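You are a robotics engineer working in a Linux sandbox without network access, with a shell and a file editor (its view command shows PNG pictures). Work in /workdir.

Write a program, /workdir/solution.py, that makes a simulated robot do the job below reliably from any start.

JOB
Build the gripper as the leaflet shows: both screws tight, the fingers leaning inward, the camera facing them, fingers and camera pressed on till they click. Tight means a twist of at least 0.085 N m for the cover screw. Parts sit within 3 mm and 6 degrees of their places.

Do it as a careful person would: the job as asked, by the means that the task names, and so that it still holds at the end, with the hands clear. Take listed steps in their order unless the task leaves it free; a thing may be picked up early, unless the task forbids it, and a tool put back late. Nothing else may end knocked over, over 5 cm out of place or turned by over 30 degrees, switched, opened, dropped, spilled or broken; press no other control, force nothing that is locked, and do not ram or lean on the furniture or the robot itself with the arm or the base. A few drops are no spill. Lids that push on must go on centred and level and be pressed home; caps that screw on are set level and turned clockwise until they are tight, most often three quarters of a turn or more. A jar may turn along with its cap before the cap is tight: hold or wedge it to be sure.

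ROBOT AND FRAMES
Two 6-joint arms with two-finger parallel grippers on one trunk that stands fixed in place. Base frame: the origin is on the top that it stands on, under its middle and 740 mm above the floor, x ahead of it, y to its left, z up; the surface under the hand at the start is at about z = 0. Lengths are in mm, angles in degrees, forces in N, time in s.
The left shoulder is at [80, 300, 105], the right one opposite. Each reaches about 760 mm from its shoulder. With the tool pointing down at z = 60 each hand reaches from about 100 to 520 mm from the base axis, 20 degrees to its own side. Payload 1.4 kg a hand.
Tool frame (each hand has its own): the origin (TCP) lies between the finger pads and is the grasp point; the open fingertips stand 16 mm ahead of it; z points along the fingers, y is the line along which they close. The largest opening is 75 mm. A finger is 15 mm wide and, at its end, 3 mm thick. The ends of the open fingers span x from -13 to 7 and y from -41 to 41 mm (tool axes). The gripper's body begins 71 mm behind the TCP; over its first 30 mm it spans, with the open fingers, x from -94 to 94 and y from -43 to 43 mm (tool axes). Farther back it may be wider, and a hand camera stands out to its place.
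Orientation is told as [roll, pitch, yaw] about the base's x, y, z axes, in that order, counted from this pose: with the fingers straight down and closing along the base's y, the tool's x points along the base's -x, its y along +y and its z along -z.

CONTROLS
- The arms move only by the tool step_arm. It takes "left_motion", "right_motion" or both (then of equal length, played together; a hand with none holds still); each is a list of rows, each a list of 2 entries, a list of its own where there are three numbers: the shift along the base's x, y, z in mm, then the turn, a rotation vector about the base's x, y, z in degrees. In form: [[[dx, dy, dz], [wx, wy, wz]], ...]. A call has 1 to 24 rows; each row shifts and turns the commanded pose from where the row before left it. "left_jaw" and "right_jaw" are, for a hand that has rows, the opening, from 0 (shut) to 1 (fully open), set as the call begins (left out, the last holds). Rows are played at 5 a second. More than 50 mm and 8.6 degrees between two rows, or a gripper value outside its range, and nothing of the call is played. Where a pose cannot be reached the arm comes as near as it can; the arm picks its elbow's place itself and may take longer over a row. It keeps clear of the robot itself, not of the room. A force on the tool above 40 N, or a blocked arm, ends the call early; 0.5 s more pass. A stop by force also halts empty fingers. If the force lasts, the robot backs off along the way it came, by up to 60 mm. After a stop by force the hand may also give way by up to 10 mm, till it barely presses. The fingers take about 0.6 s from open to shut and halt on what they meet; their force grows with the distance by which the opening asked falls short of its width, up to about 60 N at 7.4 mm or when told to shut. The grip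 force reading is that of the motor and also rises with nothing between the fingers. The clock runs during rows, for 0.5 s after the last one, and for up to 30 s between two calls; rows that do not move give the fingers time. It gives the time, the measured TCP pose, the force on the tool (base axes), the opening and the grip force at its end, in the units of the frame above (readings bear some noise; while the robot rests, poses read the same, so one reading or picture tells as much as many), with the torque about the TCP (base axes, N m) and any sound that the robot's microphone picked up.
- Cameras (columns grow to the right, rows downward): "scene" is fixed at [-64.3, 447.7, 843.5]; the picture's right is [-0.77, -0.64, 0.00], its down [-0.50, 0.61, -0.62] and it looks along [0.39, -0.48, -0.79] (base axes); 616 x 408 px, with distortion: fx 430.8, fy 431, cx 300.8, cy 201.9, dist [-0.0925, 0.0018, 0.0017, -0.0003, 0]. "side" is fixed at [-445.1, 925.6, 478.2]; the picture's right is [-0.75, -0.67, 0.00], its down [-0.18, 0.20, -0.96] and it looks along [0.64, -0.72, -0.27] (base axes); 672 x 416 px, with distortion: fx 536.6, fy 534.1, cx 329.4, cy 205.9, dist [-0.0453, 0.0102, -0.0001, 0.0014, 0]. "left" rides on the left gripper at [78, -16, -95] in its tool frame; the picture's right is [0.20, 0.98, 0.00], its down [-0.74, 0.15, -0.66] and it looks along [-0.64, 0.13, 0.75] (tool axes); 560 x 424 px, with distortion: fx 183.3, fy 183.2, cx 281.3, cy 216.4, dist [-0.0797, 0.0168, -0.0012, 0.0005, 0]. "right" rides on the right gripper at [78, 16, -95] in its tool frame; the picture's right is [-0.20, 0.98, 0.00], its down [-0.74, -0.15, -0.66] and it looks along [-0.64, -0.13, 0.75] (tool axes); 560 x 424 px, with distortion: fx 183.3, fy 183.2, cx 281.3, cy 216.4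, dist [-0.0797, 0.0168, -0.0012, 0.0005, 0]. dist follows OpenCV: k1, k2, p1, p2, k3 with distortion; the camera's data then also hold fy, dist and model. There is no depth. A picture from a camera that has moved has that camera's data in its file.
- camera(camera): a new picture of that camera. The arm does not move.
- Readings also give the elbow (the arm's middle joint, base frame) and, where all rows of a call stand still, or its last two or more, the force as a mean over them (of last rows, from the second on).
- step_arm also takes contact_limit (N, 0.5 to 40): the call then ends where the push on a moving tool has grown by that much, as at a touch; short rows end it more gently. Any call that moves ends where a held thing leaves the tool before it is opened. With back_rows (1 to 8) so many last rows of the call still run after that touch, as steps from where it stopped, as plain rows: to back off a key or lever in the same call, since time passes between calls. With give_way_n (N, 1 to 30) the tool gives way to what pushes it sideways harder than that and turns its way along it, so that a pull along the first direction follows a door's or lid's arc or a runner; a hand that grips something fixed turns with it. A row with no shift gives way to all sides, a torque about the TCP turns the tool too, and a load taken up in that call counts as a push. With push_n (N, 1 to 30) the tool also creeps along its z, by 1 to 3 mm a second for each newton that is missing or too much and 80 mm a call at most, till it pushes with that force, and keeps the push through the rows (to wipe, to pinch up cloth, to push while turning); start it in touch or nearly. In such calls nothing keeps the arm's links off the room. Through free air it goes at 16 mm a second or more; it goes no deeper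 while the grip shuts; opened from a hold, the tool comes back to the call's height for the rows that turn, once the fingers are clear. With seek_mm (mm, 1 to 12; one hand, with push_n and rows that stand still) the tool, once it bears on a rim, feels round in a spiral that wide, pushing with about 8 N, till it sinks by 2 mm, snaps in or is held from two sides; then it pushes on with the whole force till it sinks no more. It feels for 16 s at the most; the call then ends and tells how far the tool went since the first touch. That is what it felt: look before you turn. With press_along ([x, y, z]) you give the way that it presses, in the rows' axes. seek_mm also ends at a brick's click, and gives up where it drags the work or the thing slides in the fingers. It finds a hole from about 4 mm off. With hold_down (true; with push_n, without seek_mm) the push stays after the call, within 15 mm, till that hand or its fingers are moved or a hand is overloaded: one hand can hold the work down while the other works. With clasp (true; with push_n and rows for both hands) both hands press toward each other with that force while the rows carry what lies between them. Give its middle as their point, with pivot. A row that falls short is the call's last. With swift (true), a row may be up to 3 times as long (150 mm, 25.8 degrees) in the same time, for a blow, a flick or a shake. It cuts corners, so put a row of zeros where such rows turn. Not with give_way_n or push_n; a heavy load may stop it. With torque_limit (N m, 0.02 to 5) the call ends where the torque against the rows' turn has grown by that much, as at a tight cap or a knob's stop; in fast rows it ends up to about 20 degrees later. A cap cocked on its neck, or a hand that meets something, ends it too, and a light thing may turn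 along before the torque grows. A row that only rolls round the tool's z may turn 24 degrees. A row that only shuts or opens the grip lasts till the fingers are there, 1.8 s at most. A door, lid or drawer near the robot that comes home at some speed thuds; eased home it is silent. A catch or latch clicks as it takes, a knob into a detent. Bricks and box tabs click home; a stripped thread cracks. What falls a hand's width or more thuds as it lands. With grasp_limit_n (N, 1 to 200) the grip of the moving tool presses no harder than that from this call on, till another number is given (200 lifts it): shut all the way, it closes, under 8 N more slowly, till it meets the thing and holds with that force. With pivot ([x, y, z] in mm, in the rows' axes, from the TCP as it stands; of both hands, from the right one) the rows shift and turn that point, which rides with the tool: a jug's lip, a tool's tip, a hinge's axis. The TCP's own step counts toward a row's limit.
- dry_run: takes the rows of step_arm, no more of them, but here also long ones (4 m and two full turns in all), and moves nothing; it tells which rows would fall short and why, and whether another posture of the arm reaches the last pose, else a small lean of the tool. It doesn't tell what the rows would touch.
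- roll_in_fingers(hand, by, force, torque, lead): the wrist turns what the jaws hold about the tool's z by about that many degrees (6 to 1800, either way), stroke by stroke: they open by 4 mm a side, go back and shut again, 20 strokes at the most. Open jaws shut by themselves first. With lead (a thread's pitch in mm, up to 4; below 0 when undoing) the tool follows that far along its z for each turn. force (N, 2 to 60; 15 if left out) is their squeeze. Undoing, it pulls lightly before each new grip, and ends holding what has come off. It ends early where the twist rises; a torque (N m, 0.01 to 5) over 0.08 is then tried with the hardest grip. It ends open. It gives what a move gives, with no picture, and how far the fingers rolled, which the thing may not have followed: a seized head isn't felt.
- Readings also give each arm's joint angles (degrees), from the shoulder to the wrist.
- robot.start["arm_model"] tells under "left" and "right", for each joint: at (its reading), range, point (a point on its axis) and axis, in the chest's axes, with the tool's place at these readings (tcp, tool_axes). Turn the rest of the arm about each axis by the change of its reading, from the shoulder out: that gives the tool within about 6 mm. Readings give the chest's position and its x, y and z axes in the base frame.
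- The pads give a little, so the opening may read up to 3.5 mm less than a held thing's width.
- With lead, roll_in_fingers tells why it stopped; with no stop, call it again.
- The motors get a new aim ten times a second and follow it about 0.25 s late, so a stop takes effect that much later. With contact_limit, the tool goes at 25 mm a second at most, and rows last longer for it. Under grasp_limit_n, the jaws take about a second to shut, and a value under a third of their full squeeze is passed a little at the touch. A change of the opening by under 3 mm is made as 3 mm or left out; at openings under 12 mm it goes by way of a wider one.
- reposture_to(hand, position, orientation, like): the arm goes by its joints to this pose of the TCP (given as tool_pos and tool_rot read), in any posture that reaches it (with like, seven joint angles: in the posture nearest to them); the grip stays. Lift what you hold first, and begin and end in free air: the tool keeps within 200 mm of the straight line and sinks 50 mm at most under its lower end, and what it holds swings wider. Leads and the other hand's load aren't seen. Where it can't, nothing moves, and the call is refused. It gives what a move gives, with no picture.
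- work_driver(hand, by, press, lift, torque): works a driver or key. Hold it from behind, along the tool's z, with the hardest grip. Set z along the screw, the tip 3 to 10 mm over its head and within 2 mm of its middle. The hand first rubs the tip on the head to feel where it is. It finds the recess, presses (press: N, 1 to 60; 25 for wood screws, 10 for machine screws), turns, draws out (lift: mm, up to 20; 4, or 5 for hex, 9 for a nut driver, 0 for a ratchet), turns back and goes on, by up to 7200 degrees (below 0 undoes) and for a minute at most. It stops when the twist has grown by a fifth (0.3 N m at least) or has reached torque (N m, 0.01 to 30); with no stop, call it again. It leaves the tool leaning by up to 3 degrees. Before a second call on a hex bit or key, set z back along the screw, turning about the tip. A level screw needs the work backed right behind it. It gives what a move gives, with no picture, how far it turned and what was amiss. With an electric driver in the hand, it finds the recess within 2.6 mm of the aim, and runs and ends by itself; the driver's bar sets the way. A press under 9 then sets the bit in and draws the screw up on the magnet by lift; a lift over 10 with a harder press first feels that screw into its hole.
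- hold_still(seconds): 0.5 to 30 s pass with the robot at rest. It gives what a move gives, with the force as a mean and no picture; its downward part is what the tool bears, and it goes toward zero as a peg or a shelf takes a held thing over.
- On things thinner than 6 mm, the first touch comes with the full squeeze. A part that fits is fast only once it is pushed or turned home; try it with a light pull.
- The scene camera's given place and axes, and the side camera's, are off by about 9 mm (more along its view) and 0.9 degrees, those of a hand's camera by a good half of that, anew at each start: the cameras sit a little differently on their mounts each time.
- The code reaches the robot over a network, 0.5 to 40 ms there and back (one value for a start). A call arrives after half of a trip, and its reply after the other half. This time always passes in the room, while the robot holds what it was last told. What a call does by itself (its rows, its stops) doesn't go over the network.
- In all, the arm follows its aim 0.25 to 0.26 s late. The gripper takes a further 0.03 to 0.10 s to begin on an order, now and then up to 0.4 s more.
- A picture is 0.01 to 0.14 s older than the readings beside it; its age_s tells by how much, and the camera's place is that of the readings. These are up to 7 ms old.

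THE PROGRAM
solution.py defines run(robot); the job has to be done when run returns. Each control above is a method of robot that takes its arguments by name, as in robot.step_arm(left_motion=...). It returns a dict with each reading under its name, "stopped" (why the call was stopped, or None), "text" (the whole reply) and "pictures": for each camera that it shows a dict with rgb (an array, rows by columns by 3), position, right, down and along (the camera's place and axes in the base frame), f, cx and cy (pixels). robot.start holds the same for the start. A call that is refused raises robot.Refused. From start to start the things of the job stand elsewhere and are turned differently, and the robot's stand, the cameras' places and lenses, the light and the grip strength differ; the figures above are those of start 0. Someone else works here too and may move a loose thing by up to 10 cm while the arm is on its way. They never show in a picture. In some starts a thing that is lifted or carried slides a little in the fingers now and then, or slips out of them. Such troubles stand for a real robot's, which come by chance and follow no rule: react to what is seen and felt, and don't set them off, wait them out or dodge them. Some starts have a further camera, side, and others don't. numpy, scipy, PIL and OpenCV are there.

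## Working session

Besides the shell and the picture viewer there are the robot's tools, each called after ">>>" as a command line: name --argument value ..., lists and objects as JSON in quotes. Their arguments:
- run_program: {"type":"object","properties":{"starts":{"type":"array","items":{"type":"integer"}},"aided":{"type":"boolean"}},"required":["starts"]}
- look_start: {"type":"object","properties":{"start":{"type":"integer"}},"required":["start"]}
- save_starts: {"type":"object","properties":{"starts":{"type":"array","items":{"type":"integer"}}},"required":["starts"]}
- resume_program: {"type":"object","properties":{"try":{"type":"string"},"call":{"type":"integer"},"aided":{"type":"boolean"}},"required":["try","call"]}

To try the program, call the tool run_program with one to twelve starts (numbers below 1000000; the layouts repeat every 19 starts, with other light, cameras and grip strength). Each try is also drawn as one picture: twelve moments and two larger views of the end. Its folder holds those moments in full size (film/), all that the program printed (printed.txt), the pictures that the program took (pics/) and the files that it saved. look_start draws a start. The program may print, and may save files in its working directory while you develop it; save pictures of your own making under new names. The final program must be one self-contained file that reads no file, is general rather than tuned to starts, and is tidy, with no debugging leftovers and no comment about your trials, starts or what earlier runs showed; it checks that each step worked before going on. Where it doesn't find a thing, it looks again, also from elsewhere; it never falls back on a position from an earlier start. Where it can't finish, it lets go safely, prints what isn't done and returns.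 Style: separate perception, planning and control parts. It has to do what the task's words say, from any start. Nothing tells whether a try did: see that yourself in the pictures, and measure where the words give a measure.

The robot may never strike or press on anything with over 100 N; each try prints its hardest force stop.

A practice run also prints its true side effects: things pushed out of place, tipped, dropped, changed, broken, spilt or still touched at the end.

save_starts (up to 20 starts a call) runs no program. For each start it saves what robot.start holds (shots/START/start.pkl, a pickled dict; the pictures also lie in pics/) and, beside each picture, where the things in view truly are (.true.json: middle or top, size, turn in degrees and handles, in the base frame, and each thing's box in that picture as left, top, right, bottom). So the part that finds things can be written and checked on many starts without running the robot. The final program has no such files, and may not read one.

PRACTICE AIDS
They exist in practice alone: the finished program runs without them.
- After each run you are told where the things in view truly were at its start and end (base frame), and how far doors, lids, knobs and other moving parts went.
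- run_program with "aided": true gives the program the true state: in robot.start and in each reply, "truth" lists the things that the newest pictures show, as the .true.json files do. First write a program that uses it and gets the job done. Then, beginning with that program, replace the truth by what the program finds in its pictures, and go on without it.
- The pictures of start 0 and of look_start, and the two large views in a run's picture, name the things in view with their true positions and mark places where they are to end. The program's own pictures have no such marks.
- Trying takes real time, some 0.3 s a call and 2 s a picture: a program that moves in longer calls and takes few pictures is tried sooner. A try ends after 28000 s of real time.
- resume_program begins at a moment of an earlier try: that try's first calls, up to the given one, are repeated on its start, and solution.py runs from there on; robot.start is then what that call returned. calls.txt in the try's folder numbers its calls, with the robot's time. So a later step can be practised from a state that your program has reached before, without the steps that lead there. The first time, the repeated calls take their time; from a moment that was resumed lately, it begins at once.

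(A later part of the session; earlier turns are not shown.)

```bash
cd /workdir; cat src/i_plan.py
```

```text
# ----------------------------------------------------------------------------
# Planning: holds, free room, paths, and the way of a part to its seat
# ----------------------------------------------------------------------------

SPARE = 9.0


@dataclass(eq=False)
class Grip:
    """A way to take a part where it has that width, between flat or else round sides.

    The base is a frame on the part, with y along the closing jaws. The pads cover a band from it up to bite,
    with their middle over it or lip beside it. Only a firm grip serves to fit the part.
    The jaws come down wider than the part by spare, and may stop narrower by slack.
    """
    base: np.ndarray
    width: float
    bite: float
    flat: bool = True
    lip: float = 0.0
    firm: bool = True
    spare: float = SPARE
    slack: float = 4.0

    @property
    def opening(self):
        return self.width + self.spare

    def fits(self, opening):
        """Whether jaws that have stopped at that opening can be holding the part."""
        return self.width - self.slack < opening < self.width + 2

    def pose(self, pitch):
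        """The tool's pose in the part's axes."""
        axes = tool_axes(0, pitch)
        pad = PAD @ axes.T
        lowest = pad[:, 2].min()
        middle = pad[pad[:, 2] < lowest + self.bite].mean(0) + self.lip * axes[:, 0]
        return self.base @ frame(axes, [*-middle[:2], -lowest])


def across(low, bite, y=None, x=None, at=(0, 0), **options):
    """The grips that close along a standing part's y or x, given its width that way."""
    return [Grip(upright(*at, low, yaw), width, bite, **options)
            for yaw, width in ((0, y), (180, y), (90, x), (-90, x)) if width]


def around(low, bite, width, step=30, lips=(0,)):
    return [Grip(upright(0, 0, low, yaw), width, bite, False, lip) for yaw in range(15, 375, step) for lip in lips]


def pinches(kind, up):
    """The grips for a part that lies in any way."""
    grips = []
    diameters = [unit(np.cross(EZ, up))] if abs(up[2]) < 0.99 else ring(unit(disc(2, sides=12)[:6]), 0)
    for point, axis, width, *spare in PINCHES[kind]:
        ways = diameters if axis is None else [axis]
        for way, sign, lip in itertools.product(ways, (1, -1), (0, 3, -3)):
            depth = min(np.dot(point, up) - (kind.shape.hull @ up).min() - 1.6 - abs(way @ up) * (width / 2 + 7), 6)
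            if abs(way @ up) < 0.5 and depth > -1:
                x, y = unit(np.cross(sign * way, up)), sign * way
                base = frame(np.c_[x, y, np.cross(x, y)], point) @ shift([0, 0, -depth])
                firm = kind in (SCREW, POST) and not way[2]
                grips.append(Grip(base, width, depth + 5, axis is not None, lip, firm, *spare))
    return grips


def grabs(kind, up):
    """Grips from all sides, however the part may turn in the jaws as they shut."""
    grips, lying = [], kind.lying(up)
    points, centre = apply(lying, kind.shape.point), apply(lying, kind.centre)
    depth = min(centre[2] - 1.6, 4)
    for yaw in range(0, 360, 15):
        base = upright(*centre[:2], centre[2] - depth, yaw)
        x, y, _ = apply(inv(base), points).T
        y = y[np.abs(x) < 14]
        if len(y) and np.ptp(y) < 62:
            base = inv(lying) @ base @ shift([0, (y.min() + y.max()) / 2, 0])
            grips.append(Grip(base, np.ptp(y), depth + 5, firm=False, slack=np.ptp(y) - 2.5))
    return grips


PAD = np.array([[x, 0, z] for z in np.linspace(15.5, -11, 54)
                for x in np.arange(JAW_FRONT, np.interp(-z, -JAW_PROFILE[:, 0], JAW_PROFILE[:, 1]), -0.5)])
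PITCHES = (-42, -35, -28, -20, -10, -4, 2, 10, 20, 30, 38, 45, 52)
GRIPS = {MOTOR: across(16, 11, 24.2, 40), PINION: around(1.6, 7.4, 27.4), RACK: across(13, 13, 12, 10),
         COVER: around(6, 9, 21.9), SCREW: around(12.8, 5, 9.9, 15, (0, 3, -3)),
         FINGER: across(4, 14, 22.1) + across(48.5, 11, 10, 6, at=(-19, 0), firm=False),
         TIP: across(7, 14, 18, 14) + across(14, 7, 18, 14, firm=False),
         POST: across(48, 18, 8, 14) + across(62, 18, 8, 14),
         CAMERA: across(12, 20, x=42) + across(14, 14, y=32, at=(0, -4))}
PINCHES = {MOTOR: [((0, 0, 16), EY, 24.2), ((0, 0, 16), EX, 40), ((0, 0, 36), EX, 6.1), ((0, 0, 36), EY, 6.1)],
           PINION: [((0, 0, 4.5), None, 27.4), ((0, 0, 4.5), EZ, 8.9)],
           RACK: [((0, 0, 20), EX, 10), ((0, 0, 20), EY, 12), ((0, -7.75, 5), EY, 31.5), ((-23, -19, 5), EX, 62),
                  ((-35, -19, 5), EZ, 9.9), ((-35, -17, 5), EY, 13.5)],
           COVER: [((0, 0, 10), None, 21.9), ((35, 0, 2), EY, 63), ((-35, 0, 2), EY, 63)],
           SCREW: [((0, 0, 15), None, 9.9), ((0, 0, 9), EZ, 18)],
           FINGER: [((0, 0, 10), EY, 22.1), ((0, 0, 10), EX, 20), ((-19, 0, 57), EY, 10, 18), ((-19, 0, 57), EX, 6, 18)],
           TIP: [((0, 0, 13), EX, 14), ((0, 0, 13), EY, 18), ((0, 0, 11.5), EZ, 23)],
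           POST: [((0, 0, z), axis, width) for z in (17, 42, 68) for axis, width in ((EX, 14), (EY, 8))],
           CAMERA: [((0, 0, 19), EX, 42), ((0, -4, 20), EY, 32), ((0, 0, 17), EZ, 34)]}


@dataclass(eq=False)
class Hold:
    """Which hand takes a part, and the tool's pose in the part's axes."""
    hand: str
    grip: Grip
    pose: np.ndarray
    liking: float

    def slip(self, pose):
        """How far a part has moved and turned (as mm) since it was taken, given its pose in the tool's axes."""
        moved = as_step(inv(self.grip.base) @ self.pose @ pose @ self.grip.base)
        return np.hypot(norm(moved[:3]), 0.45 * norm(moved[3:]))


def holds_of(grips):
    def liking(grip, pitch):
        return (1 - abs(pitch - 12) / 80) * (1 - abs(grip.lip) / 15) * (1 if grip.firm else 0.8)

    return [Hold(hand, grip, grip.pose(pitch), liking(grip, pitch))
            for grip, pitch, hand in itertools.product(grips, PITCHES, HANDS)]


def approach(kind, up):
    """From how far above its hold a part is first looked at."""
    return max(np.ptp(kind.shape.hull @ up) - GRIPS[kind][0].base[2, 3] * (up[2] > 0.99) + 12, 30)


def uprightness(kind, up):
    """One for a standing part, less for one that a single turn would stand up, still less for any other."""
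    if kind.apart(up, EZ) < 8:
        return 1.0
    one_turn = kind.apart(up, EZ) < 110 and any(abs(grip.base[2, 1]) < 0.5 for grip in pinches(kind, up))
    return 0.4 if one_turn else 0.16


class Room:
    """All that one arm must keep clear of just now."""

    def __init__(self, scene, clutter, hand, postures, ignore=()):
        belief, other = scene.belief, HANDS[hand == "left"]
        self.arm, self.clutter, self.lens = belief.arm(hand), clutter, belief.mounts[hand][:3, 3]
        standing = [thing for thing in belief.things if not thing.hand and thing not in ignore]
        boxes = [(thing.pose, *corners) for thing in standing for corners in thing.kind.boxes]
        boxes += [(np.eye(4), *box(3000, 3000, -200, 0)), (np.eye(4), *box(130, 90, 0, 700, (-25, 0))),
                  (belief.arm(other).pose(postures[other]), [-105, -65, -230], [110, 65, 25])]
        boxes += [(shift(belief.arm(side).foot), *box(98, width, 0, top))
                  for side in HANDS for width, top in ((236, 56), (150, 74))]
        self.boxes = Boxes(boxes)
        self.other = [belief.arm(other).foot, *belief.arm(other).links(postures[other])[1][0, 1:4]]
        self.load = [part_balls(thing.kind, thing.pose) for thing in belief.things if thing.hand == hand]

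    def gap(self, postures, opening, loaded=False):
        """For each posture, how far the arm keeps from everything."""
        tools, points, _ = self.arm.links(postures)
        hand = carried(tools, np.vstack([hand_balls(opening, self.lens)] + self.load * loaded))
        elbow, wrist = points[:, 2], points[:, 3]
        forearm = np.stack([elbow + (wrist - elbow) * t for t in (0.4, 0.6, 0.8, 1)] + [points[:, 4]], 1)
        balls = np.concatenate([hand, np.pad(forearm, ((0, 0), (0, 0), (0, 1)), constant_values=48)], 1)
        gap = self.boxes.gap(balls).min(1)
        if self.clutter:
            gap = np.minimum(gap, self.clutter.gap(balls).min(1) + 5)
        links = [(hand, self.arm.foot[None], points[:, 1], 54), (hand, points[:, 1], points[:, 2], 42)]
        links += [(balls, a[None], b[None], 62) for a, b in zip(self.other, self.other[1:])]
        return np.minimum.reduce([gap] + [gap_to_segment(*link).min(1) - radius for *link, radius in links])

    def ease(self, tools, opening, rise):
        """For each pose of the tool, how easily the hand comes down to it from rise above; below zero it cannot."""
        _, first, same = np.unique(tools.round(2).reshape(-1, 16) + 0.0, axis=0, return_index=True, return_inverse=True)
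        ease, tools = np.ones(len(first)), tools[first]
        for height in (rise, 0, 8, rise / 2):
            alive = np.flatnonzero(ease > 0)
            postures, spare = self.arm.solve(shift([0, 0, height]) @ tools[alive])
            good, gap = spare > 2.5, np.full(len(spare), -1.0)
            if good.any():
                gap[good] = self.gap(postures[good], opening)
            worth = np.where(gap > -0.6, np.minimum(0.25 + gap / 3, 1) * np.minimum(0.2 + spare / 12, 1), -1)
            ease[alive] = np.minimum(ease[alive], worth)
        return ease[same.ravel()]

    def free(self, a, b, opening, margin):
        """Whether the way between two postures is clear; near its ends it may be as tight as they are."""
        postures = np.linspace(a, b, int(np.abs(a - b).max() / 1.5) + 2)
        gap = self.gap(postures, opening, True)
        places = self.arm.links(postures)[0][:, :3, 3]
        needed = [gap[k] - 1 + 0.15 * norm(places - places[k], axis=1) for k in (0, -1)]
        return (gap > np.minimum(margin, np.minimum(*needed))).all()

    def lowest(self, posture):
        balls = carried(self.arm.links(posture)[0], np.vstack([JAW_BALLS] + self.load))
        return (balls[..., 2] - balls[..., 3]).min()

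    def raised(self, posture, by):
        """A posture that holds the hand higher, or as nearly so as the joints allow."""
        goal, room = self.arm.solve(shift([0, 0, by]) @ self.arm.pose(posture), posture)
        if room[0] > 2:
            return goal[0]
        return np.clip(posture - np.array([0, 0.12, 0.07, 0, 0, 0]) * by, self.arm.low + 2, self.arm.high - 2)

    def path(self, start, goal, opening):
        """Postures that lead from start to goal, or None."""
        heights = sorted(itertools.product((0, 25, 60, 100, 150), repeat=2), key=sum)
        near = np.abs(goal - start).max() < 12
        for margin, floor in ((22, 0 if near else 70), (10, 0)):
            sides = []
            for end in (start, goal):
                tops = {by: self.raised(end, by) if by else end for by in (0, 25, 60, 100, 150)}
                sides.append({by: top for by, top in tops.items() if self.lowest(top) > floor and (
                    not by or self.gap(top, opening, True)[0] > margin and self.free(end, top, opening, margin))})
            ways = [(sides[0][a], sides[1][b]) for a, b in heights if a in sides[0] and b in sides[1]]
            for first, last in ways:
                if self.free(first, last, opening, margin):
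                    return [first, last, goal]
            for (first, last), lifted in itertools.product(ways[::-1][:3], (HIGH, HIGHER, FAR)):
                over = [np.r_[end[0], lifted, end[5]] for end in (first, last)]
                way = [first, *over, last]
                if self.gap(over, opening, True).min() > margin and all(
                        self.free(a, b, opening, margin) for a, b in zip(way, way[1:])):
                    return way + [goal]
        trees = [[[end, top] for top in side.values()] for end, side in zip((start, goal), sides)]
        return self.detour(trees, opening, margin)

    def detour(self, trees, opening, margin):
        """Grows two sets of ways by random steps until one of each can be joined."""
        chance = np.random.default_rng(0)
        for turn in range(600 if all(trees) else 0):
            own, far = trees[turn % 2], trees[1 - turn % 2]
            target = far[0][0] + chance.normal(size=6) * [40, 40, 40, 40, 15, 60]
            target = np.clip(target, self.arm.low + 3, self.arm.high - 3)
            way = min(own, key=lambda way: norm(way[-1] - target))
            step = way[-1] + 20 * unit(target - way[-1])
            if self.gap(step, opening, True)[0] > margin and self.free(way[-1], step, opening, margin):
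                own.append(way + [step])
                other = min(far, key=lambda way: norm(way[-1] - step))
                if self.free(step, other[-1], opening, margin):
                    return self.shortened((own[-1] + other[::-1])[::1 - 2 * (turn % 2)], opening, margin)
        return None

    def shortened(self, way, opening, margin):
        """The same way without the postures that it can do without."""
        kept = [1]
        while kept[-1] < len(way) - 2:
            kept.append(next(k for k in range(len(way) - 2, kept[-1], -1)
                             if k == kept[-1] + 1 or self.free(way[kept[-1]], way[k], opening, margin)))
        return [way[k] for k in kept] + way[-1:]


HIGHER, HIGH, FAR = [-7.7, 98.2, 81.5, 90], [7.9, 82.6, 79.5, 90], [16.9, 69.6, 75.5, 90]
PARKED = np.array([-15, *HIGHER, 0])
SURVEY = np.array([[turn, *bends, twist] for bends, turn, twist in (
    (HIGH, 5, 0), (FAR, 20, -85), (FAR, 25, 100), (HIGH, 50, 50), (HIGH, 50, -40), (HIGHER, 35, 112),
    (HIGHER, 30, 0), (HIGHER, -10, -100), (HIGHER, -10, 60), (HIGHER, -30, 0))])
CLOSE_BY = np.array([[45, 0, 25], [35, 0, 48], [20, 0, 80], [10, 0, 125]])
VIEW_OPENING = 20
FROM_AFAR = np.array([[35, 0, 110], [35, 0, 150]])
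SECOND_SURVEY = np.array([[turn, *FAR, twist] for turn, twist in itertools.product((25, 42, 60), (-60, 0, 60))])


@dataclass
class Move:
    """A thing is taken from its source in a hold, to the wanted place of that number or else to a spot."""
    merit: float
    thing: Thing = None
    source: np.ndarray = None
    hold: Hold = None
    place: int = None
    spot: np.ndarray = None

    @property
    def up(self):
        return self.source[2, :3]

    def or_better(self, merits, thing, holds, spots):
        """This move, or a better one from a table of merits by spots and holds."""
        where, how = np.unravel_index(merits.argmax(), merits.shape)
        return Move(merits.max(), thing, thing.pose, holds[how], spot=spots[where]) if merits.max() > self.merit else self


class Planner:
    """Chooses holds and ways for carrying a part from where it stands to where it is wanted."""
    STROKE_STEP = 7.5

    def __init__(self, scene, postures):
        self.scene, self.postures, self.clutter = scene, postures, None
        self.attempts = []

    def room(self, hand):
        return Room(self.scene, self.clutter, hand, self.postures)

    def free_room(self, hand, ignore=()):
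        """The room that the arm has once the other stands aside."""
        return Room(self.scene, self.clutter, hand, dict.fromkeys(HANDS, PARKED), ignore)

    def merits(self, thing, holds, poses, rise, wanted=True):
        """How well each of the wanted holds can take or leave the thing at each pose; below zero it cannot."""
        merits, groups, poses = np.full((len(poses), len(holds)), -1.0), {}, np.array(poses)
        part = Boxes([(np.eye(4), *corners) for corners in thing.kind.boxes])
        for k in np.flatnonzero(np.broadcast_to(wanted, len(holds))):
            groups.setdefault((holds[k].hand, holds[k].grip.width, holds[k].grip.opening), []).append(k)
        for (hand, width, opening), columns in groups.items():
            room, held = self.free_room(hand, [thing]), np.array([holds[k].pose for k in columns])
            tools = poses[:, None] @ held
            fit = (tools[..., 2, 2] < -0.2) & (np.abs(tools[..., 2, 1]) < 0.55)
            fit &= part.gap(carried(held, hand_balls(width + SPARE, room.lens))).min(1) > 0
            for up in np.unique(poses[:, 2, :3].round(3) + 0.0, axis=0):
                lifted = np.vstack([shift(up * height) @ held for height in (0, 5, 12, 25)])
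                clear = part.gap(carried(lifted, hand_balls(opening, room.lens))).min(1).reshape(4, -1).min(0) > 0.5
                fit[norm(poses[:, 2, :3] - up, axis=1) < 0.002] &= clear
            block = np.full(fit.shape, -1.0)
            block[fit] = room.ease(tools[fit], opening, rise)
            merits[:, columns] = block
        return merits

    def likings(self, holds):
        """How much each hold is liked: less if it resembles one that has been tried for this seat."""
        likings, axes = np.array([hold.liking for hold in holds]), np.array([hold.pose[:3, :3] for hold in holds])
        for tried in self.attempts:
            unlike = Rotation.from_matrix(tried.pose[:3, :3].T @ axes).magnitude()
            likings *= np.where([hold.hand == tried.hand for hold in holds], 0.5 + 0.5 * ramp(unlike, 0, 0.7), 1)
        return likings

    def spots(self, thing):
        """Free places on the table to set a thing down, those that both hands reach well first."""
        places = np.array(list(itertools.product(range(150, 480, 40), range(-360, 361, 40), [30])), float)
        here = self.scene.belief.located(thing, self.postures)[0][:3, 3]
        balls = np.c_[places, np.full(len(places), thing.kind.shape.radius)]
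        gap = np.minimum(self.scene.boxes(thing).gap(balls), self.clutter.gap(balls))
        cost = norm(places[:, :2] - [260, 0], axis=1) + 0.3 * norm(places - here, axis=1) - 3 * np.minimum(gap, 60)
        return [places[k, :2] for k in np.argsort(cost) if gap[k] > 15]

    @staticmethod
    def layings(kind, spot, up):
        """The poses, all round, in which a part lies that way on a spot of the table."""
        return [upright(*spot, 0, yaw) @ kind.lying(up) for yaw in range(0, 360, 30)]

    def resting_place(self, move):
        """A pose on the table in which a held thing can be left as it was taken."""
        kind = move.thing.kind
        for spot in self.spots(move.thing)[::2]:
            poses = self.layings(kind, spot, move.up)
            merits = self.merits(move.thing, [move.hold], poses, approach(kind, move.up))
            if merits.max() > 0.15:
                return poses[merits.argmax()]
        return move.source

    def takings(self, thing, holds):
        return self.likings(holds) * self.merits(thing, holds, [thing.pose], approach(thing.kind, thing.up))[0]

    def best_hold(self, things, grips):
        """Of the things and the holds with these grips, the pair that is easiest to reach."""
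        holds = holds_of(grips)
        merits = np.array([self.takings(thing, holds) for thing in things])
        which, how = np.unravel_index(merits.argmax(), merits.shape)
        return (things[which], holds[how]) if merits.max() > 0 else (None, None)

    def choose(self, things, places, rise):
        """The best way to bring one of the things toward one of the places: straight there, or to a spot for a new hold."""
        best, options = Move(0.0), []
        for thing in things:
            holds = holds_of(GRIPS[thing.kind] if thing.standing else pinches(thing.kind, thing.up))
            if holds:
                take = self.takings(thing, holds)
                leave = self.likings(holds) * self.merits(thing, holds, places, rise, [hold.grip.firm for hold in holds])
                merits = np.minimum(take, leave)
                where, how = np.unravel_index(merits.argmax(), merits.shape)
                if merits.max() > best.merit:
                    best = Move(merits.max(), thing, thing.pose, holds[how], place=where)
                options.append((thing, holds, take, leave.max(0)))
        for thing, holds, take, leave in options:
            if not thing.standing:
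                best, leave = self.turn_over(best, thing, holds, take, leave)
            best = self.regrasp(best, thing, holds, take, leave)
        for thing in things:
            if not best.thing and not (thing.kind is POST and thing.standing):
                best = self.shunt(best, thing)
        return best

    def regrasp(self, best, thing, holds, take, leave):
        """A better move, if there is one, that leaves a thing where a hold that leads on can take it."""
        up = EZ if thing.standing else thing.up
        for spot in self.spots(thing)[::2][:12]:
            if best.merit >= 0.33 * min(take.max(), leave.max()):
                break
            poses = self.layings(thing.kind, spot, up)
            there = self.merits(thing, holds, poses, approach(thing.kind, up), (take > 0) | (leave > 0))
            onward = (there * np.maximum(leave, 0)).max(1, keepdims=True)
            best = best.or_better(0.4 * np.minimum(np.minimum(take, there), onward), thing, holds, poses)
        return best

    def turn_over(self, best, thing, holds, take, leave):
        """A better move, if any, that lets a fallen thing topple more nearly upright; and each hold's worth for that."""
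        kind, now = thing.kind, uprightness(thing.kind, thing.up)
        closings = np.array([hold.pose[:3, 1] for hold in holds])
        axes = unit(np.unique(closings.round(2) + 0.0, axis=0))
        ups = np.array([*kind.rests, *(rot(axis * turn) @ thing.up for axis in axes for turn in range(10, 140, 10))])
        ends = kind.toppled(ups)
        sure = np.mean([angle_between(kind.toppled(unit(ups + 0.12 * way)), ends) < 25 for way in directions(8)], 0)
        gains = np.array([uprightness(kind, end) for end in ends])
        gains *= np.where(gains > now, 1, 0.05 * (kind.apart(ends, thing.up) > 25))
        worths = 0.4 * gains * (1 - angle_between(ups, ends) / 100) * sure ** 3
        spots, likings = self.spots(thing)[::3][:4], self.likings(holds)
        for k in np.argsort(-worths, kind="stable"):
            for spot in spots:
                if max(best.merit, 0.3 * leave.max()) >= 0.8 * worths[k] * take.max():
                    break
                poses = self.layings(kind, spot, ups[k])
                level = np.abs(closings @ ups[k]) < np.abs(closings @ thing.up) + 0.15
                there = self.merits(thing, holds, poses, approach(kind, ups[k]), level)
                best = best.or_better(worths[k] * np.minimum(take, there), thing, holds, poses)
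                leave = np.maximum(leave, worths[k] * likings * there.max(0))
                if there.max() < 0:
                    break
        return best, leave

    def shunt(self, best, thing):
        """A move, if there is any, that gets a thing out of a tight corner."""
        holds = holds_of(grabs(thing.kind, thing.up))
        take = self.takings(thing, holds) if holds else np.zeros(1)
        for spot in self.spots(thing)[::2]:
            if best.merit < 0.5 * take.max() and norm(spot - thing.middle[:2]) > 60:
                poses = self.layings(thing.kind, spot, thing.up)
                there = self.merits(thing, holds, poses, approach(thing.kind, thing.up), take > 0)
                best = best.or_better(np.minimum(take, there), thing, holds, poses)
        return best

    def hiding_places(self, near):
        """Patches of the table to look at for a missing thing, and from how many sides."""
        housing = self.scene.housing.pose
        if near is not None:
            yield ring(disc(90, near[:2]), 10), 4
            yield from ((ring(disc(60, place), 10), 2) for place in disc(220, near[:2], 5))
        yield apply(housing, ring(oblong(110, 50), RIM + 10)), 2
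        for x, y, length, width in ((0, 55, 130, 40), (0, -50, 130, 30), (78, 0, 25, 90), (-78, 0, 25, 90)):
            yield apply(housing, ring(oblong(length, width, 10, (x, y)), 15)), 2
        for holder in self.scene.all(HOLDER):
            for x, y, length, width in ((0, 38, 170, 10), (0, -38, 170, 10), (93, 0, 10, 60), (-93, 0, 10, 60)):
                yield apply(holder.pose, ring(oblong(length, width, 4, (x, y)), 15)), 2
        for x, y in itertools.product((470, 310, 150), range(-400, 401, 160)):
            yield ring(disc(120, (x, y)), 10), 2

    def viewpoints(self, points, targets, but=None):
        """Hands and poses that have the points at a target in the tool's axes: the best, then those from other sides."""
        middle, found = points.mean(0), []
        stands = itertools.product(range(0, 360, 30), (5, 22, 38), targets)
        tools = np.array([frame(tool_axes(yaw, pitch), middle) @ shift(-target) for yaw, pitch, target in stands])
        for hand in HANDS:
            room = self.free_room(hand)
            postures, spare = room.arm.solve(tools)
            for tool in tools[(spare > 3) & (room.gap(postures, VIEW_OPENING) > 12)]:
                eye = apply(tool, room.lens)
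                merit = self.scene.bared(eye, points, but).mean() / norm(eye - middle)
                found.append([merit, unit(eye - middle), hand, tool])
        while found:
            _, side, hand, tool = found.pop(int(np.argmax([view[0] for view in found])))
            yield hand, tool
            for view in found:
                view[0] *= 0.3 + 0.7 * ramp(norm(view[1] - side), 0, 0.8)

    def stroke(self, screw, place):
        """The hand that can turn a screw farthest in one go, and its poses on the way, clockwise."""
        headings, best = np.arange(360, 0, -self.STROKE_STEP), (None, [])
        for pitch, hand in itertools.product((0, 7, 14), HANDS):
            tools = np.array([place @ Grip(upright(0, 0, 14.4, heading), 9.9, 4).pose(pitch) for heading in headings])
            room = self.free_room(hand, [screw])
            postures, spare = room.arm.solve(tools)
            good = (spare > 4) & (room.gap(postures, 21) > -0.5)
            high = room.arm.solve(shift([0, 0, 25]) @ tools)[1] > 2
            for first in np.flatnonzero(good & high):
                rows = list(itertools.takewhile(lambda k: good[k], np.roll(np.arange(len(good)), -first)[:24]))
                while rows and not high[rows[-1]]:
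                    rows.pop()
                if len(rows) > len(best[1]) + pitch / 4:
                    best = hand, tools[rows]
        return best
```

```bash
cd /workdir; cat src/j_control.py src/f_belief.py
```

```text
# ----------------------------------------------------------------------------
# Control
# ----------------------------------------------------------------------------

FULL_OPENING = 75.0


class Trouble(Exception):
    """A step did not work out."""


class Hopeless(Exception):
    """Trying again would be of no use."""


class Rig:
    """The robot's newest readings, and its cameras."""

    def __init__(self, robot, belief):
        self.robot, self.belief = robot, belief
        self.postures, self.openings = {}, {}
        self.note(robot.start)

    def note(self, reading):
        self.reading = reading
        for hand in HANDS:
            self.postures[hand] = self.belief.posture(reading, hand)
            self.openings[hand] = reading[hand + "_opening"]

    def picture(self, hand, reply=None):
        reply = reply or self.robot.camera(camera=hand)
        picture = Picture(reply["pictures"][hand], hand, dict(self.postures), dict(self.openings))
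        self.belief.moved(hand, picture.postures[hand])
        self.belief.aim(picture)
        return picture


class Arm:
    """Moves one arm by its joints, and makes up for their softness and friction."""
    STIFFNESS = np.radians([80, 80, 80, 10, 10, 10])
    FRICTION = np.array([0.2, 0.34, 0.32, 0.27, 0.28, 0.22])

    def __init__(self, rig, hand):
        self.rig, self.hand, self.chain = rig, hand, rig.belief.chains[hand]
        self.aim, self.sounds = self.posture, []
        self.sag, self.sag_doubt = np.zeros(6), 0.1
        self.stiff, self.shut = False, False

    @property
    def posture(self):
        return self.rig.postures[self.hand]

    @property
    def opening(self):
        return self.rig.openings[self.hand]

    @property
    def true(self):
        return self.rig.belief.arm(self.hand)

    @property
    def pose(self):
        return self.true.pose(self.posture)

    @property
    def force(self):
        reading = self.rig.reading
        return np.array(reading.get(self.hand + "_mean force", reading[self.hand + "_contact_force"]))

    @property
    def held_back(self):
        """Whether the tool trails far behind its aim and strains toward it."""
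        return norm((self.true.pose(self.aim - self.sag) - self.pose)[:3, 3]) > 10 and norm(self.force) > 8

    def play(self, aims, rest=0, opening=None, **options):
        """Plays one row for each aim, and some still ones; tells whether a torque limit ended them."""
        aims = [self.aim, *aims]
        aims = aims[:1] + [aim for a, b in zip(aims, aims[1:]) for aim in np.linspace(a, b, self.rows_for(a, b) + 1)[1:]]
        aims += aims[-1:] * rest
        if opening is not None:
            self.shut = opening == 0
            options[self.hand + "_jaw"] = float(np.clip(opening / FULL_OPENING, 0, 1))
        for first in range(0, len(aims) - 1, 24):
            batch = aims[first:first + 25]
            poses = self.chain.links(batch)[0]
            rows = [[(b[:3, 3] - a[:3, 3]).round(5).tolist(), rotvec(b[:3, :3] @ a[:3, :3].T).round(5).tolist()]
                    for a, b in zip(poses, poses[1:])]
            try:
                reply = self.rig.robot.step_arm(**{self.hand + "_motion": rows}, **options)
            except self.rig.robot.Refused as refusal:
                raise Trouble(f"the {self.hand} arm refused a move: {refusal}") from refusal
            self.rig.note(reply)
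            self.sounds += [sound for sound in ("snap", "click") if sound in str(reply.get("heard"))]
            stopped = reply["stopped"] or next((key for key in reply if "out of reach" in key), None)
            if stopped:
                self.aim, self.sag_doubt = self.posture, 0.3
                if "torque" in stopped:
                    return True
                raise Trouble(f"the {self.hand} arm fell short: {stopped}")
            self.aim = batch[-1]
        return False

    def rows_for(self, start, goal):
        a, b = self.chain.links([start, goal])[0]
        return int(max(norm(b[:3, 3] - a[:3, 3]) / 48, norm(rotvec(b[:3, :3] @ a[:3, :3].T)) / 8.4)) + 1

    def eased(self, start, goal, pace):
        """Aims from start to goal that begin and end gently and go at most pace mm a row."""
        poses = self.chain.links(np.linspace(start, goal, 13))[0]
        length = max(max(norm(b[:3, 3] - a[:3, 3]) / pace, norm(rotvec(b[:3, :3] @ a[:3, :3].T)) / 8)
                     for a, b in zip(poses, poses[1:])) * 12
        if length < 1:
            return [goal] * bool(length > 1e-6)
        count = int(length) + 3
        steps = np.minimum(np.minimum(np.arange(count) + 0.7, count - np.arange(count) - 0.3), 2)
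        return list(start + (goal - start) * (np.cumsum(steps) / steps.sum())[:, None])

    def drag(self, lead):
        """How far friction keeps the joints behind an aim that led them by so much."""
        return self.FRICTION * np.tanh(lead / 0.5)

    def learn_sag(self, before):
        """Notes where the joints hang in free air, after a move from that posture."""
        self.sag_doubt += 0.001 + (0.02 * norm(self.posture - before)) ** 2
        gain = self.sag_doubt / (self.sag_doubt + 0.025)
        self.sag = self.sag + gain * (self.aim - self.posture - self.drag(self.aim - self.sag - before) - self.sag)
        self.sag_doubt *= 1 - gain

    def aim_for(self, posture, start):
        """The aim that brings the joints from start to that posture in free air."""
        lead = posture - start
        for _ in range(4):
            lead = posture - start + self.drag(lead)
        return start + self.sag + lead

    def travel(self, path, opening=None, pace=40):
        stops = [self.posture]
        for posture in path:
            if np.abs(posture - stops[-1]).max() > 1e-3:
                stops.append(posture)
        ends = [self.aim] + [self.aim_for(b, a) for a, b in zip(stops, stops[1:])]
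        self.play([aim for a, b in zip(ends, ends[1:]) for aim in self.eased(a, b, pace)], 1, opening)
        self.learn_sag(stops[max(len(stops) - 2, 0)])

    def solve(self, goal):
        (posture,), (room,) = self.true.solve(goal, self.posture)
        if room < 0.3:
            raise Trouble(f"the {self.hand} arm cannot reach that far")
        return posture

    def toward(self, goal):
        """One move toward a pose in free air."""
        before = self.posture
        aims = self.eased(self.aim, self.aim_for(self.solve(goal), before), 12)
        self.play(aims, int(not aims))
        self.learn_sag(before)

    def miss(self, goal, point):
        """By how much a point of the tool, and the tool's axes, fall short of a goal."""
        pose = self.pose
        return np.r_[apply(goal, point) - apply(pose, point), rotvec(goal[:3, :3] @ pose[:3, :3].T)]

    def settle(self, goal, within=1.0, point=(0, 0, 10)):
        """Moves toward a pose again and again, until a point of the tool lies close to where it should."""
        for _ in range(6):
            self.toward(goal)
            miss = self.miss(goal, point)
            if norm(miss[:2]) < within and abs(miss[2]) < max(within, 0.8) and norm(miss[3:]) < 0.6 + 0.3 * within:
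                return True
        return False

    def strain(self, force, point, torque=(0, 0, 0)):
        """How far the joints' aims must lead them for the tool to exert a force at a point."""
        rates = self.true.rates(self.posture, point)
        return (np.degrees(rates[:, :3]) @ force / 1000 + rates[:, 3:] @ torque) / self.STIFFNESS

    def slide(self, poses, rest=1, **options):
        """Leads the tool through poses, one a row, without minding whether it can follow."""
        postures, room = self.true.solve(poses, self.posture)
        if room.min() < 0:
            raise Trouble(f"the {self.hand} arm cannot reach that far")
        lead = self.aim_for(postures[-1], self.posture) - postures[-1]
        return self.play(list(postures + lead), rest, **options)

    def rise(self, height):
        """Goes straight up, gently at first, and no farther than the joints allow."""
        start = self.pose
        poses = np.array([shift([0, 0, height * share]) @ start for share in (0.07, 0.17, 0.33, 0.53, 0.75, 0.92, 1)])
        poses = poses[self.true.solve(poses, self.posture)[1] > 0.5]
        if len(poses):
            self.slide(poses)

    def creep(self, way, distance):
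        """Moves a short distance that way against a light resistance, bit by bit."""
        start = self.pose
        for lead in np.arange(0, 4, 0.3):
            self.slide([shift((distance + lead) * way) @ start])
            log("creep", lead, (self.pose - start)[:3, 3], self.force)
            if (self.pose - start)[:3, 3] @ way > distance - 0.15:
                break
        self.relax()

    def twist_through(self, tools):
        """Turns what the jaws hold through these poses; tells up to which one, and the torque (N m) against it there."""
        stopped = self.slide(tools[1:len(tools) - 4 * self.stiff], 0, torque_limit=0.2)
        reached = int(np.argmax((tools[:, :3, :3] * self.pose[:3, :3]).sum((1, 2))))
        self.stiff = stopped or self.rig.reading[self.hand + "_moment"][2] > 0.12
        if not self.stiff or reached + 4 >= len(tools):
            return reached, 0.0
        twists = []
        for reached in range(reached + 1, reached + 5):
            self.slide(tools[reached:reached + 1], 0)
            twists.append(self.rig.reading[self.hand + "_moment"][2])
        log("twists", reached, twists)
        return reached, np.mean(twists[1:])

    def push(self, pose, force, point, rest=2, pace=6):
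        """Holds the tool at a pose and presses downward at a point of it."""
        aim = self.solve(pose) + self.sag + self.strain(-force * EZ, apply(pose, point))
        self.play(self.eased(self.aim, aim, pace), rest)

    def relax(self):
        """Ends all pushing where the tool stands."""
        self.play(self.eased(self.aim, self.posture + self.sag, 10), 1)

    def jaws(self, opening, rows=2, **options):
        self.play([], rows, opening, **options)
        return self.opening


# ----------------------------------------------------------------------------
# Perception: where the hands, their cameras and the things truly are
# ----------------------------------------------------------------------------

HANDS = ("left", "right")


def read_pose(reading, hand):
    axes = Rotation.from_euler("xyz", reading[hand + "_tool_rot"], degrees=True).as_matrix()
    return frame(axes @ TOOL_DOWN, reading[hand + "_tool_pos"])


def camera_pose(data):
    return frame(orthonormal(np.array([data["right"], data["down"], data["along"]]).T), data["position"])


def spread(*sigmas):
    return np.diag(np.square(np.array(sigmas, float)))


def level_spread(kind, pose, *sigmas):
    """The covariance of a thing's pose, given for its middle along and about the level and the upright axes."""
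    into = adjoint(frame(pose[:3, :3].T, kind.shape.middle))
    return into @ spread(*sigmas) @ into.T


@dataclass(eq=False)
class Thing:
    """Its pose is in the base frame, or in the tool frame while a hand holds it.

    It is clear if no other pose looks much the same.
    """
    kind: Kind
    pose: np.ndarray
    rows: slice
    hand: str = None
    fitted: bool = False
    clear: bool = True

    @property
    def points(self):
        """A few points spread over it."""
        points = self.kind.shape.point
        return apply(self.pose, points[::len(points) // 24 + 1])

    @property
    def middle(self):
        return apply(self.pose, self.kind.shape.middle)

    @property
    def up(self):
        return self.pose[2, :3]

    @property
    def standing(self):
        return self.up[2] > 0.99


class Belief:
    """A Kalman filter over the arms' errors, the cameras' mounts and the things' poses.

    An arm's errors are its joints' offsets, their play, and the misplacement of its foot.
    """
    SAG = [0, 0.85, -1.7, 1.5, 0, 0] + [0] * 6 + [0, 0, -6, 0, -0.85, 0]
    OFFSET = [0.5, 0.35, 0.5, 2.5, 1.2, 2.5]
    PLAY = [0.1, 0.03, 0.03, 0.06, 0.06, 0.07]
    FADE = [0.5, 15, 15, 15, 10, 5]
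    FOOT = [12, 4, 2.5, 0.3, 0.3, 0.01]

    def __init__(self, start):
        chest = shift(start["chest position"])
        self.chains = {hand: Chain(start["arm_model"][hand], chest) for hand in HANDS}
        self.mounts = {hand: inv(read_pose(start, hand)) @ camera_pose(start["pictures"][hand]) for hand in HANDS}
        self.errors = {hand: np.array(self.SAG) for hand in HANDS}
        self.last = {hand: self.posture(start, hand) for hand in HANDS}
        self.things = []
        self.cov = np.zeros((0, 0))
        self.arm_rows = {hand: self._grow(spread(*self.OFFSET, *self.PLAY, *self.FOOT)) for hand in HANDS}
        self.mount_rows = {hand: self._grow(spread(4, 4, 6, 0.3, 0.3, 0.3)) for hand in HANDS}
        for hand in HANDS:
            self.absorb(partial(self.tool, hand, self.last[hand]), read_pose(start, hand), spread(0.4, 0.4, 0.3, 0, 0, 0))

    def _grow(self, block):
        size = len(self.cov)
        self.cov = np.pad(self.cov, (0, len(block)))
        self.cov[size:, size:] = block
        return slice(size, len(self.cov))

    def posture(self, reading, hand):
        """The joint angles that give the pose as it is read."""
        angles = np.array(reading[hand + "_joint angles"])[JOINTS]
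        return self.chains[hand].solve(read_pose(reading, hand), angles)[0][0]

    def add(self, kind, pose, doubt):
        self.things.append(Thing(kind, pose, self._grow(doubt)))
        return self.things[-1]

    def reset(self, thing, pose, doubt, hand=None):
        self.cov[thing.rows], self.cov[:, thing.rows] = 0, 0
        self.cov[thing.rows, thing.rows] = doubt
        thing.pose, thing.hand = pose, hand

    def loosen(self, thing, doubt):
        self.cov[thing.rows, thing.rows] += doubt

    def loosen_jointly(self, things, sigma):
        """Allows for one and the same shift of all the things, each along its own x."""
        rows = [thing.rows.start for thing in things]
        self.cov[np.ix_(rows, rows)] += sigma ** 2

    def relabel(self, thing, turn):
        """Gives a thing other axes, in which it looks the same."""
        into = adjoint(inv(turn))
        thing.pose = thing.pose @ turn
        self.cov[thing.rows] = into @ self.cov[thing.rows]
        self.cov[:, thing.rows] = self.cov[:, thing.rows] @ into.T

    def moved(self, hand, posture):
        """Lets the play of the joints fade as the arm moves on."""
        kept = np.exp(-norm(posture - self.last[hand]) / np.array(self.FADE))
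        rows = np.arange(6, 12) + self.arm_rows[hand].start
        self.errors[hand][6:12] *= kept
        self.cov[rows] *= kept[:, None]
        self.cov[:, rows] *= kept
        self.cov[rows, rows] += (1 - kept ** 2) * np.square(self.PLAY)
        self.last[hand] = posture

    def arm(self, hand):
        """The arm as it truly moves for given readings of its joints."""
        chain, errors = self.chains[hand], self.errors[hand]
        return chain.corrected(shift(chain.foot) @ nudge(errors[12:]) @ shift(-chain.foot), errors[:6] + errors[6:12])

    def tool(self, hand, posture):
        """The tool's true pose, and how that depends on what the filter holds."""
        arm = self.arm(hand)
        tool = arm.pose(posture)
        by_joint = (arm.rates(posture, tool[:3, 3]).reshape(6, 2, 3) @ tool[:3, :3]).reshape(6, 6).T
        slope = np.zeros((6, len(self.cov)))
        slope[:, self.arm_rows[hand]] = np.hstack([by_joint, by_joint, adjoint(inv(tool) @ shift(arm.foot))])
        return tool, slope

    def camera(self, hand, posture):
        tool, slope = self.tool(hand, posture)
        slope = adjoint(inv(self.mounts[hand])) @ slope
        slope[:, self.mount_rows[hand]] += np.eye(6)
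        return tool @ self.mounts[hand], slope

    def located(self, thing, postures):
        pose, slope = thing.pose, np.zeros((6, len(self.cov)))
        if thing.hand:
            tool, slope = self.tool(thing.hand, postures[thing.hand])
            pose, slope = tool @ thing.pose, adjoint(inv(thing.pose)) @ slope
        slope[:, thing.rows] += np.eye(6)
        return pose, slope

    def relative(self, thing, other, postures):
        """The thing's pose in the other's axes."""
        (pose, slope), (base, by_base) = self.located(thing, postures), self.located(other, postures)
        pose = inv(base) @ pose
        return pose, slope - adjoint(inv(pose)) @ by_base

    def hand_over(self, thing, hand, postures):
        """From now on the thing goes with that hand, or with the table if there is none."""
        pose, slope = self.located(thing, postures)
        if hand:
            tool, by_tool = self.tool(hand, postures[hand])
            pose = inv(tool) @ pose
            slope = slope - adjoint(inv(pose)) @ by_tool
        link = slope @ self.cov
        self.cov[thing.rows], self.cov[:, thing.rows] = link, link.T
        self.cov[thing.rows, thing.rows] = link @ slope.T
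        thing.pose, thing.hand = pose, hand

    def seen(self, thing, picture):
        """The thing's pose in the camera's axes."""
        camera, by_camera = self.camera(picture.hand, picture.postures[picture.hand])
        pose, slope = self.located(thing, picture.postures)
        pose = inv(camera) @ pose
        return pose, slope - adjoint(inv(pose)) @ by_camera

    def seen_hand(self, hand):
        slope = np.zeros((6, len(self.cov)))
        slope[:, self.mount_rows[hand]] = -adjoint(self.mounts[hand])
        return inv(self.mounts[hand]), slope

    def aim(self, picture):
        """Tells a picture where it was taken from."""
        picture.eye = inv(self.mounts[picture.hand])
        picture.view = inv(self.camera(picture.hand, picture.postures[picture.hand])[0])

    def _apply(self, step):
        for hand in HANDS:
            self.errors[hand] = self.errors[hand] + step[self.arm_rows[hand]]
            self.mounts[hand] = self.mounts[hand] @ nudge(step[self.mount_rows[hand]])
        for thing in self.things:
            thing.pose = thing.pose @ nudge(step[thing.rows])

    def absorb(self, predict, pose, information, pull=np.zeros(6)):
        """Takes in a measured pose; predict gives the expected one and its slope."""
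        total = np.zeros(len(self.cov))
        for _ in range(2):
            expected, slope = predict()
            link = self.cov @ slope.T
            gain = link @ np.linalg.inv(np.eye(6) + information @ slope @ link)
            step = gain @ (pull + information @ (as_step(inv(expected) @ pose) + slope @ total))
            self._apply(step - total)
            total = step
        self.cov -= gain @ information @ link.T
        self.cov = (self.cov + self.cov.T) / 2

    def assume(self, predict, pose, sigmas, about=(0, 0, 0)):
        """Takes in that a pose is known, to within sigmas for shifts of a point and turns about it."""
        into = adjoint(shift(np.negative(about)))
        self.absorb(predict, pose, into.T @ np.diag(1 / np.square(sigmas)) @ into)

    def in_hand(self, thing):
        slope = np.zeros((6, len(self.cov)))
        slope[:, thing.rows] = np.eye(6)
        return thing.pose, slope

    def clamp(self, thing, hold):
        """Takes in that the jaws have centred a part and squared it to their pads."""
        grip = hold.grip
        axes = grip.base @ shift([0, 0, grip.bite / 2])
        if not grip.flat:
            axes[:3, :3] = np.c_[np.cross(axes[:3, 1], EZ), axes[:3, 1], EZ]
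        away = as_step(inv(thing.pose @ axes) @ inv(hold.pose) @ axes)
        squared = np.array([0, 1, 0, 1, 0, grip.flat])
        pose = thing.pose @ axes @ nudge(away * squared) @ inv(axes)
        self.loosen(thing, adjoint(axes) @ spread(0.25, 30, 0.25, 30, 0.5, 30 if grip.flat else 1.5) @ adjoint(axes).T)
        into = adjoint(inv(axes))
        self.absorb(partial(self.in_hand, thing), pose, into.T @ np.diag(squared * 25.0) @ into)

    def surprise(self, predict, pose, information):
        """By how many standard deviations a measured pose misses the expected one."""
        expected, slope = predict()
        miss = as_step(inv(expected) @ pose)
        return np.sqrt(miss @ np.linalg.solve(np.eye(6) + information @ slope @ self.cov @ slope.T, information @ miss))
```

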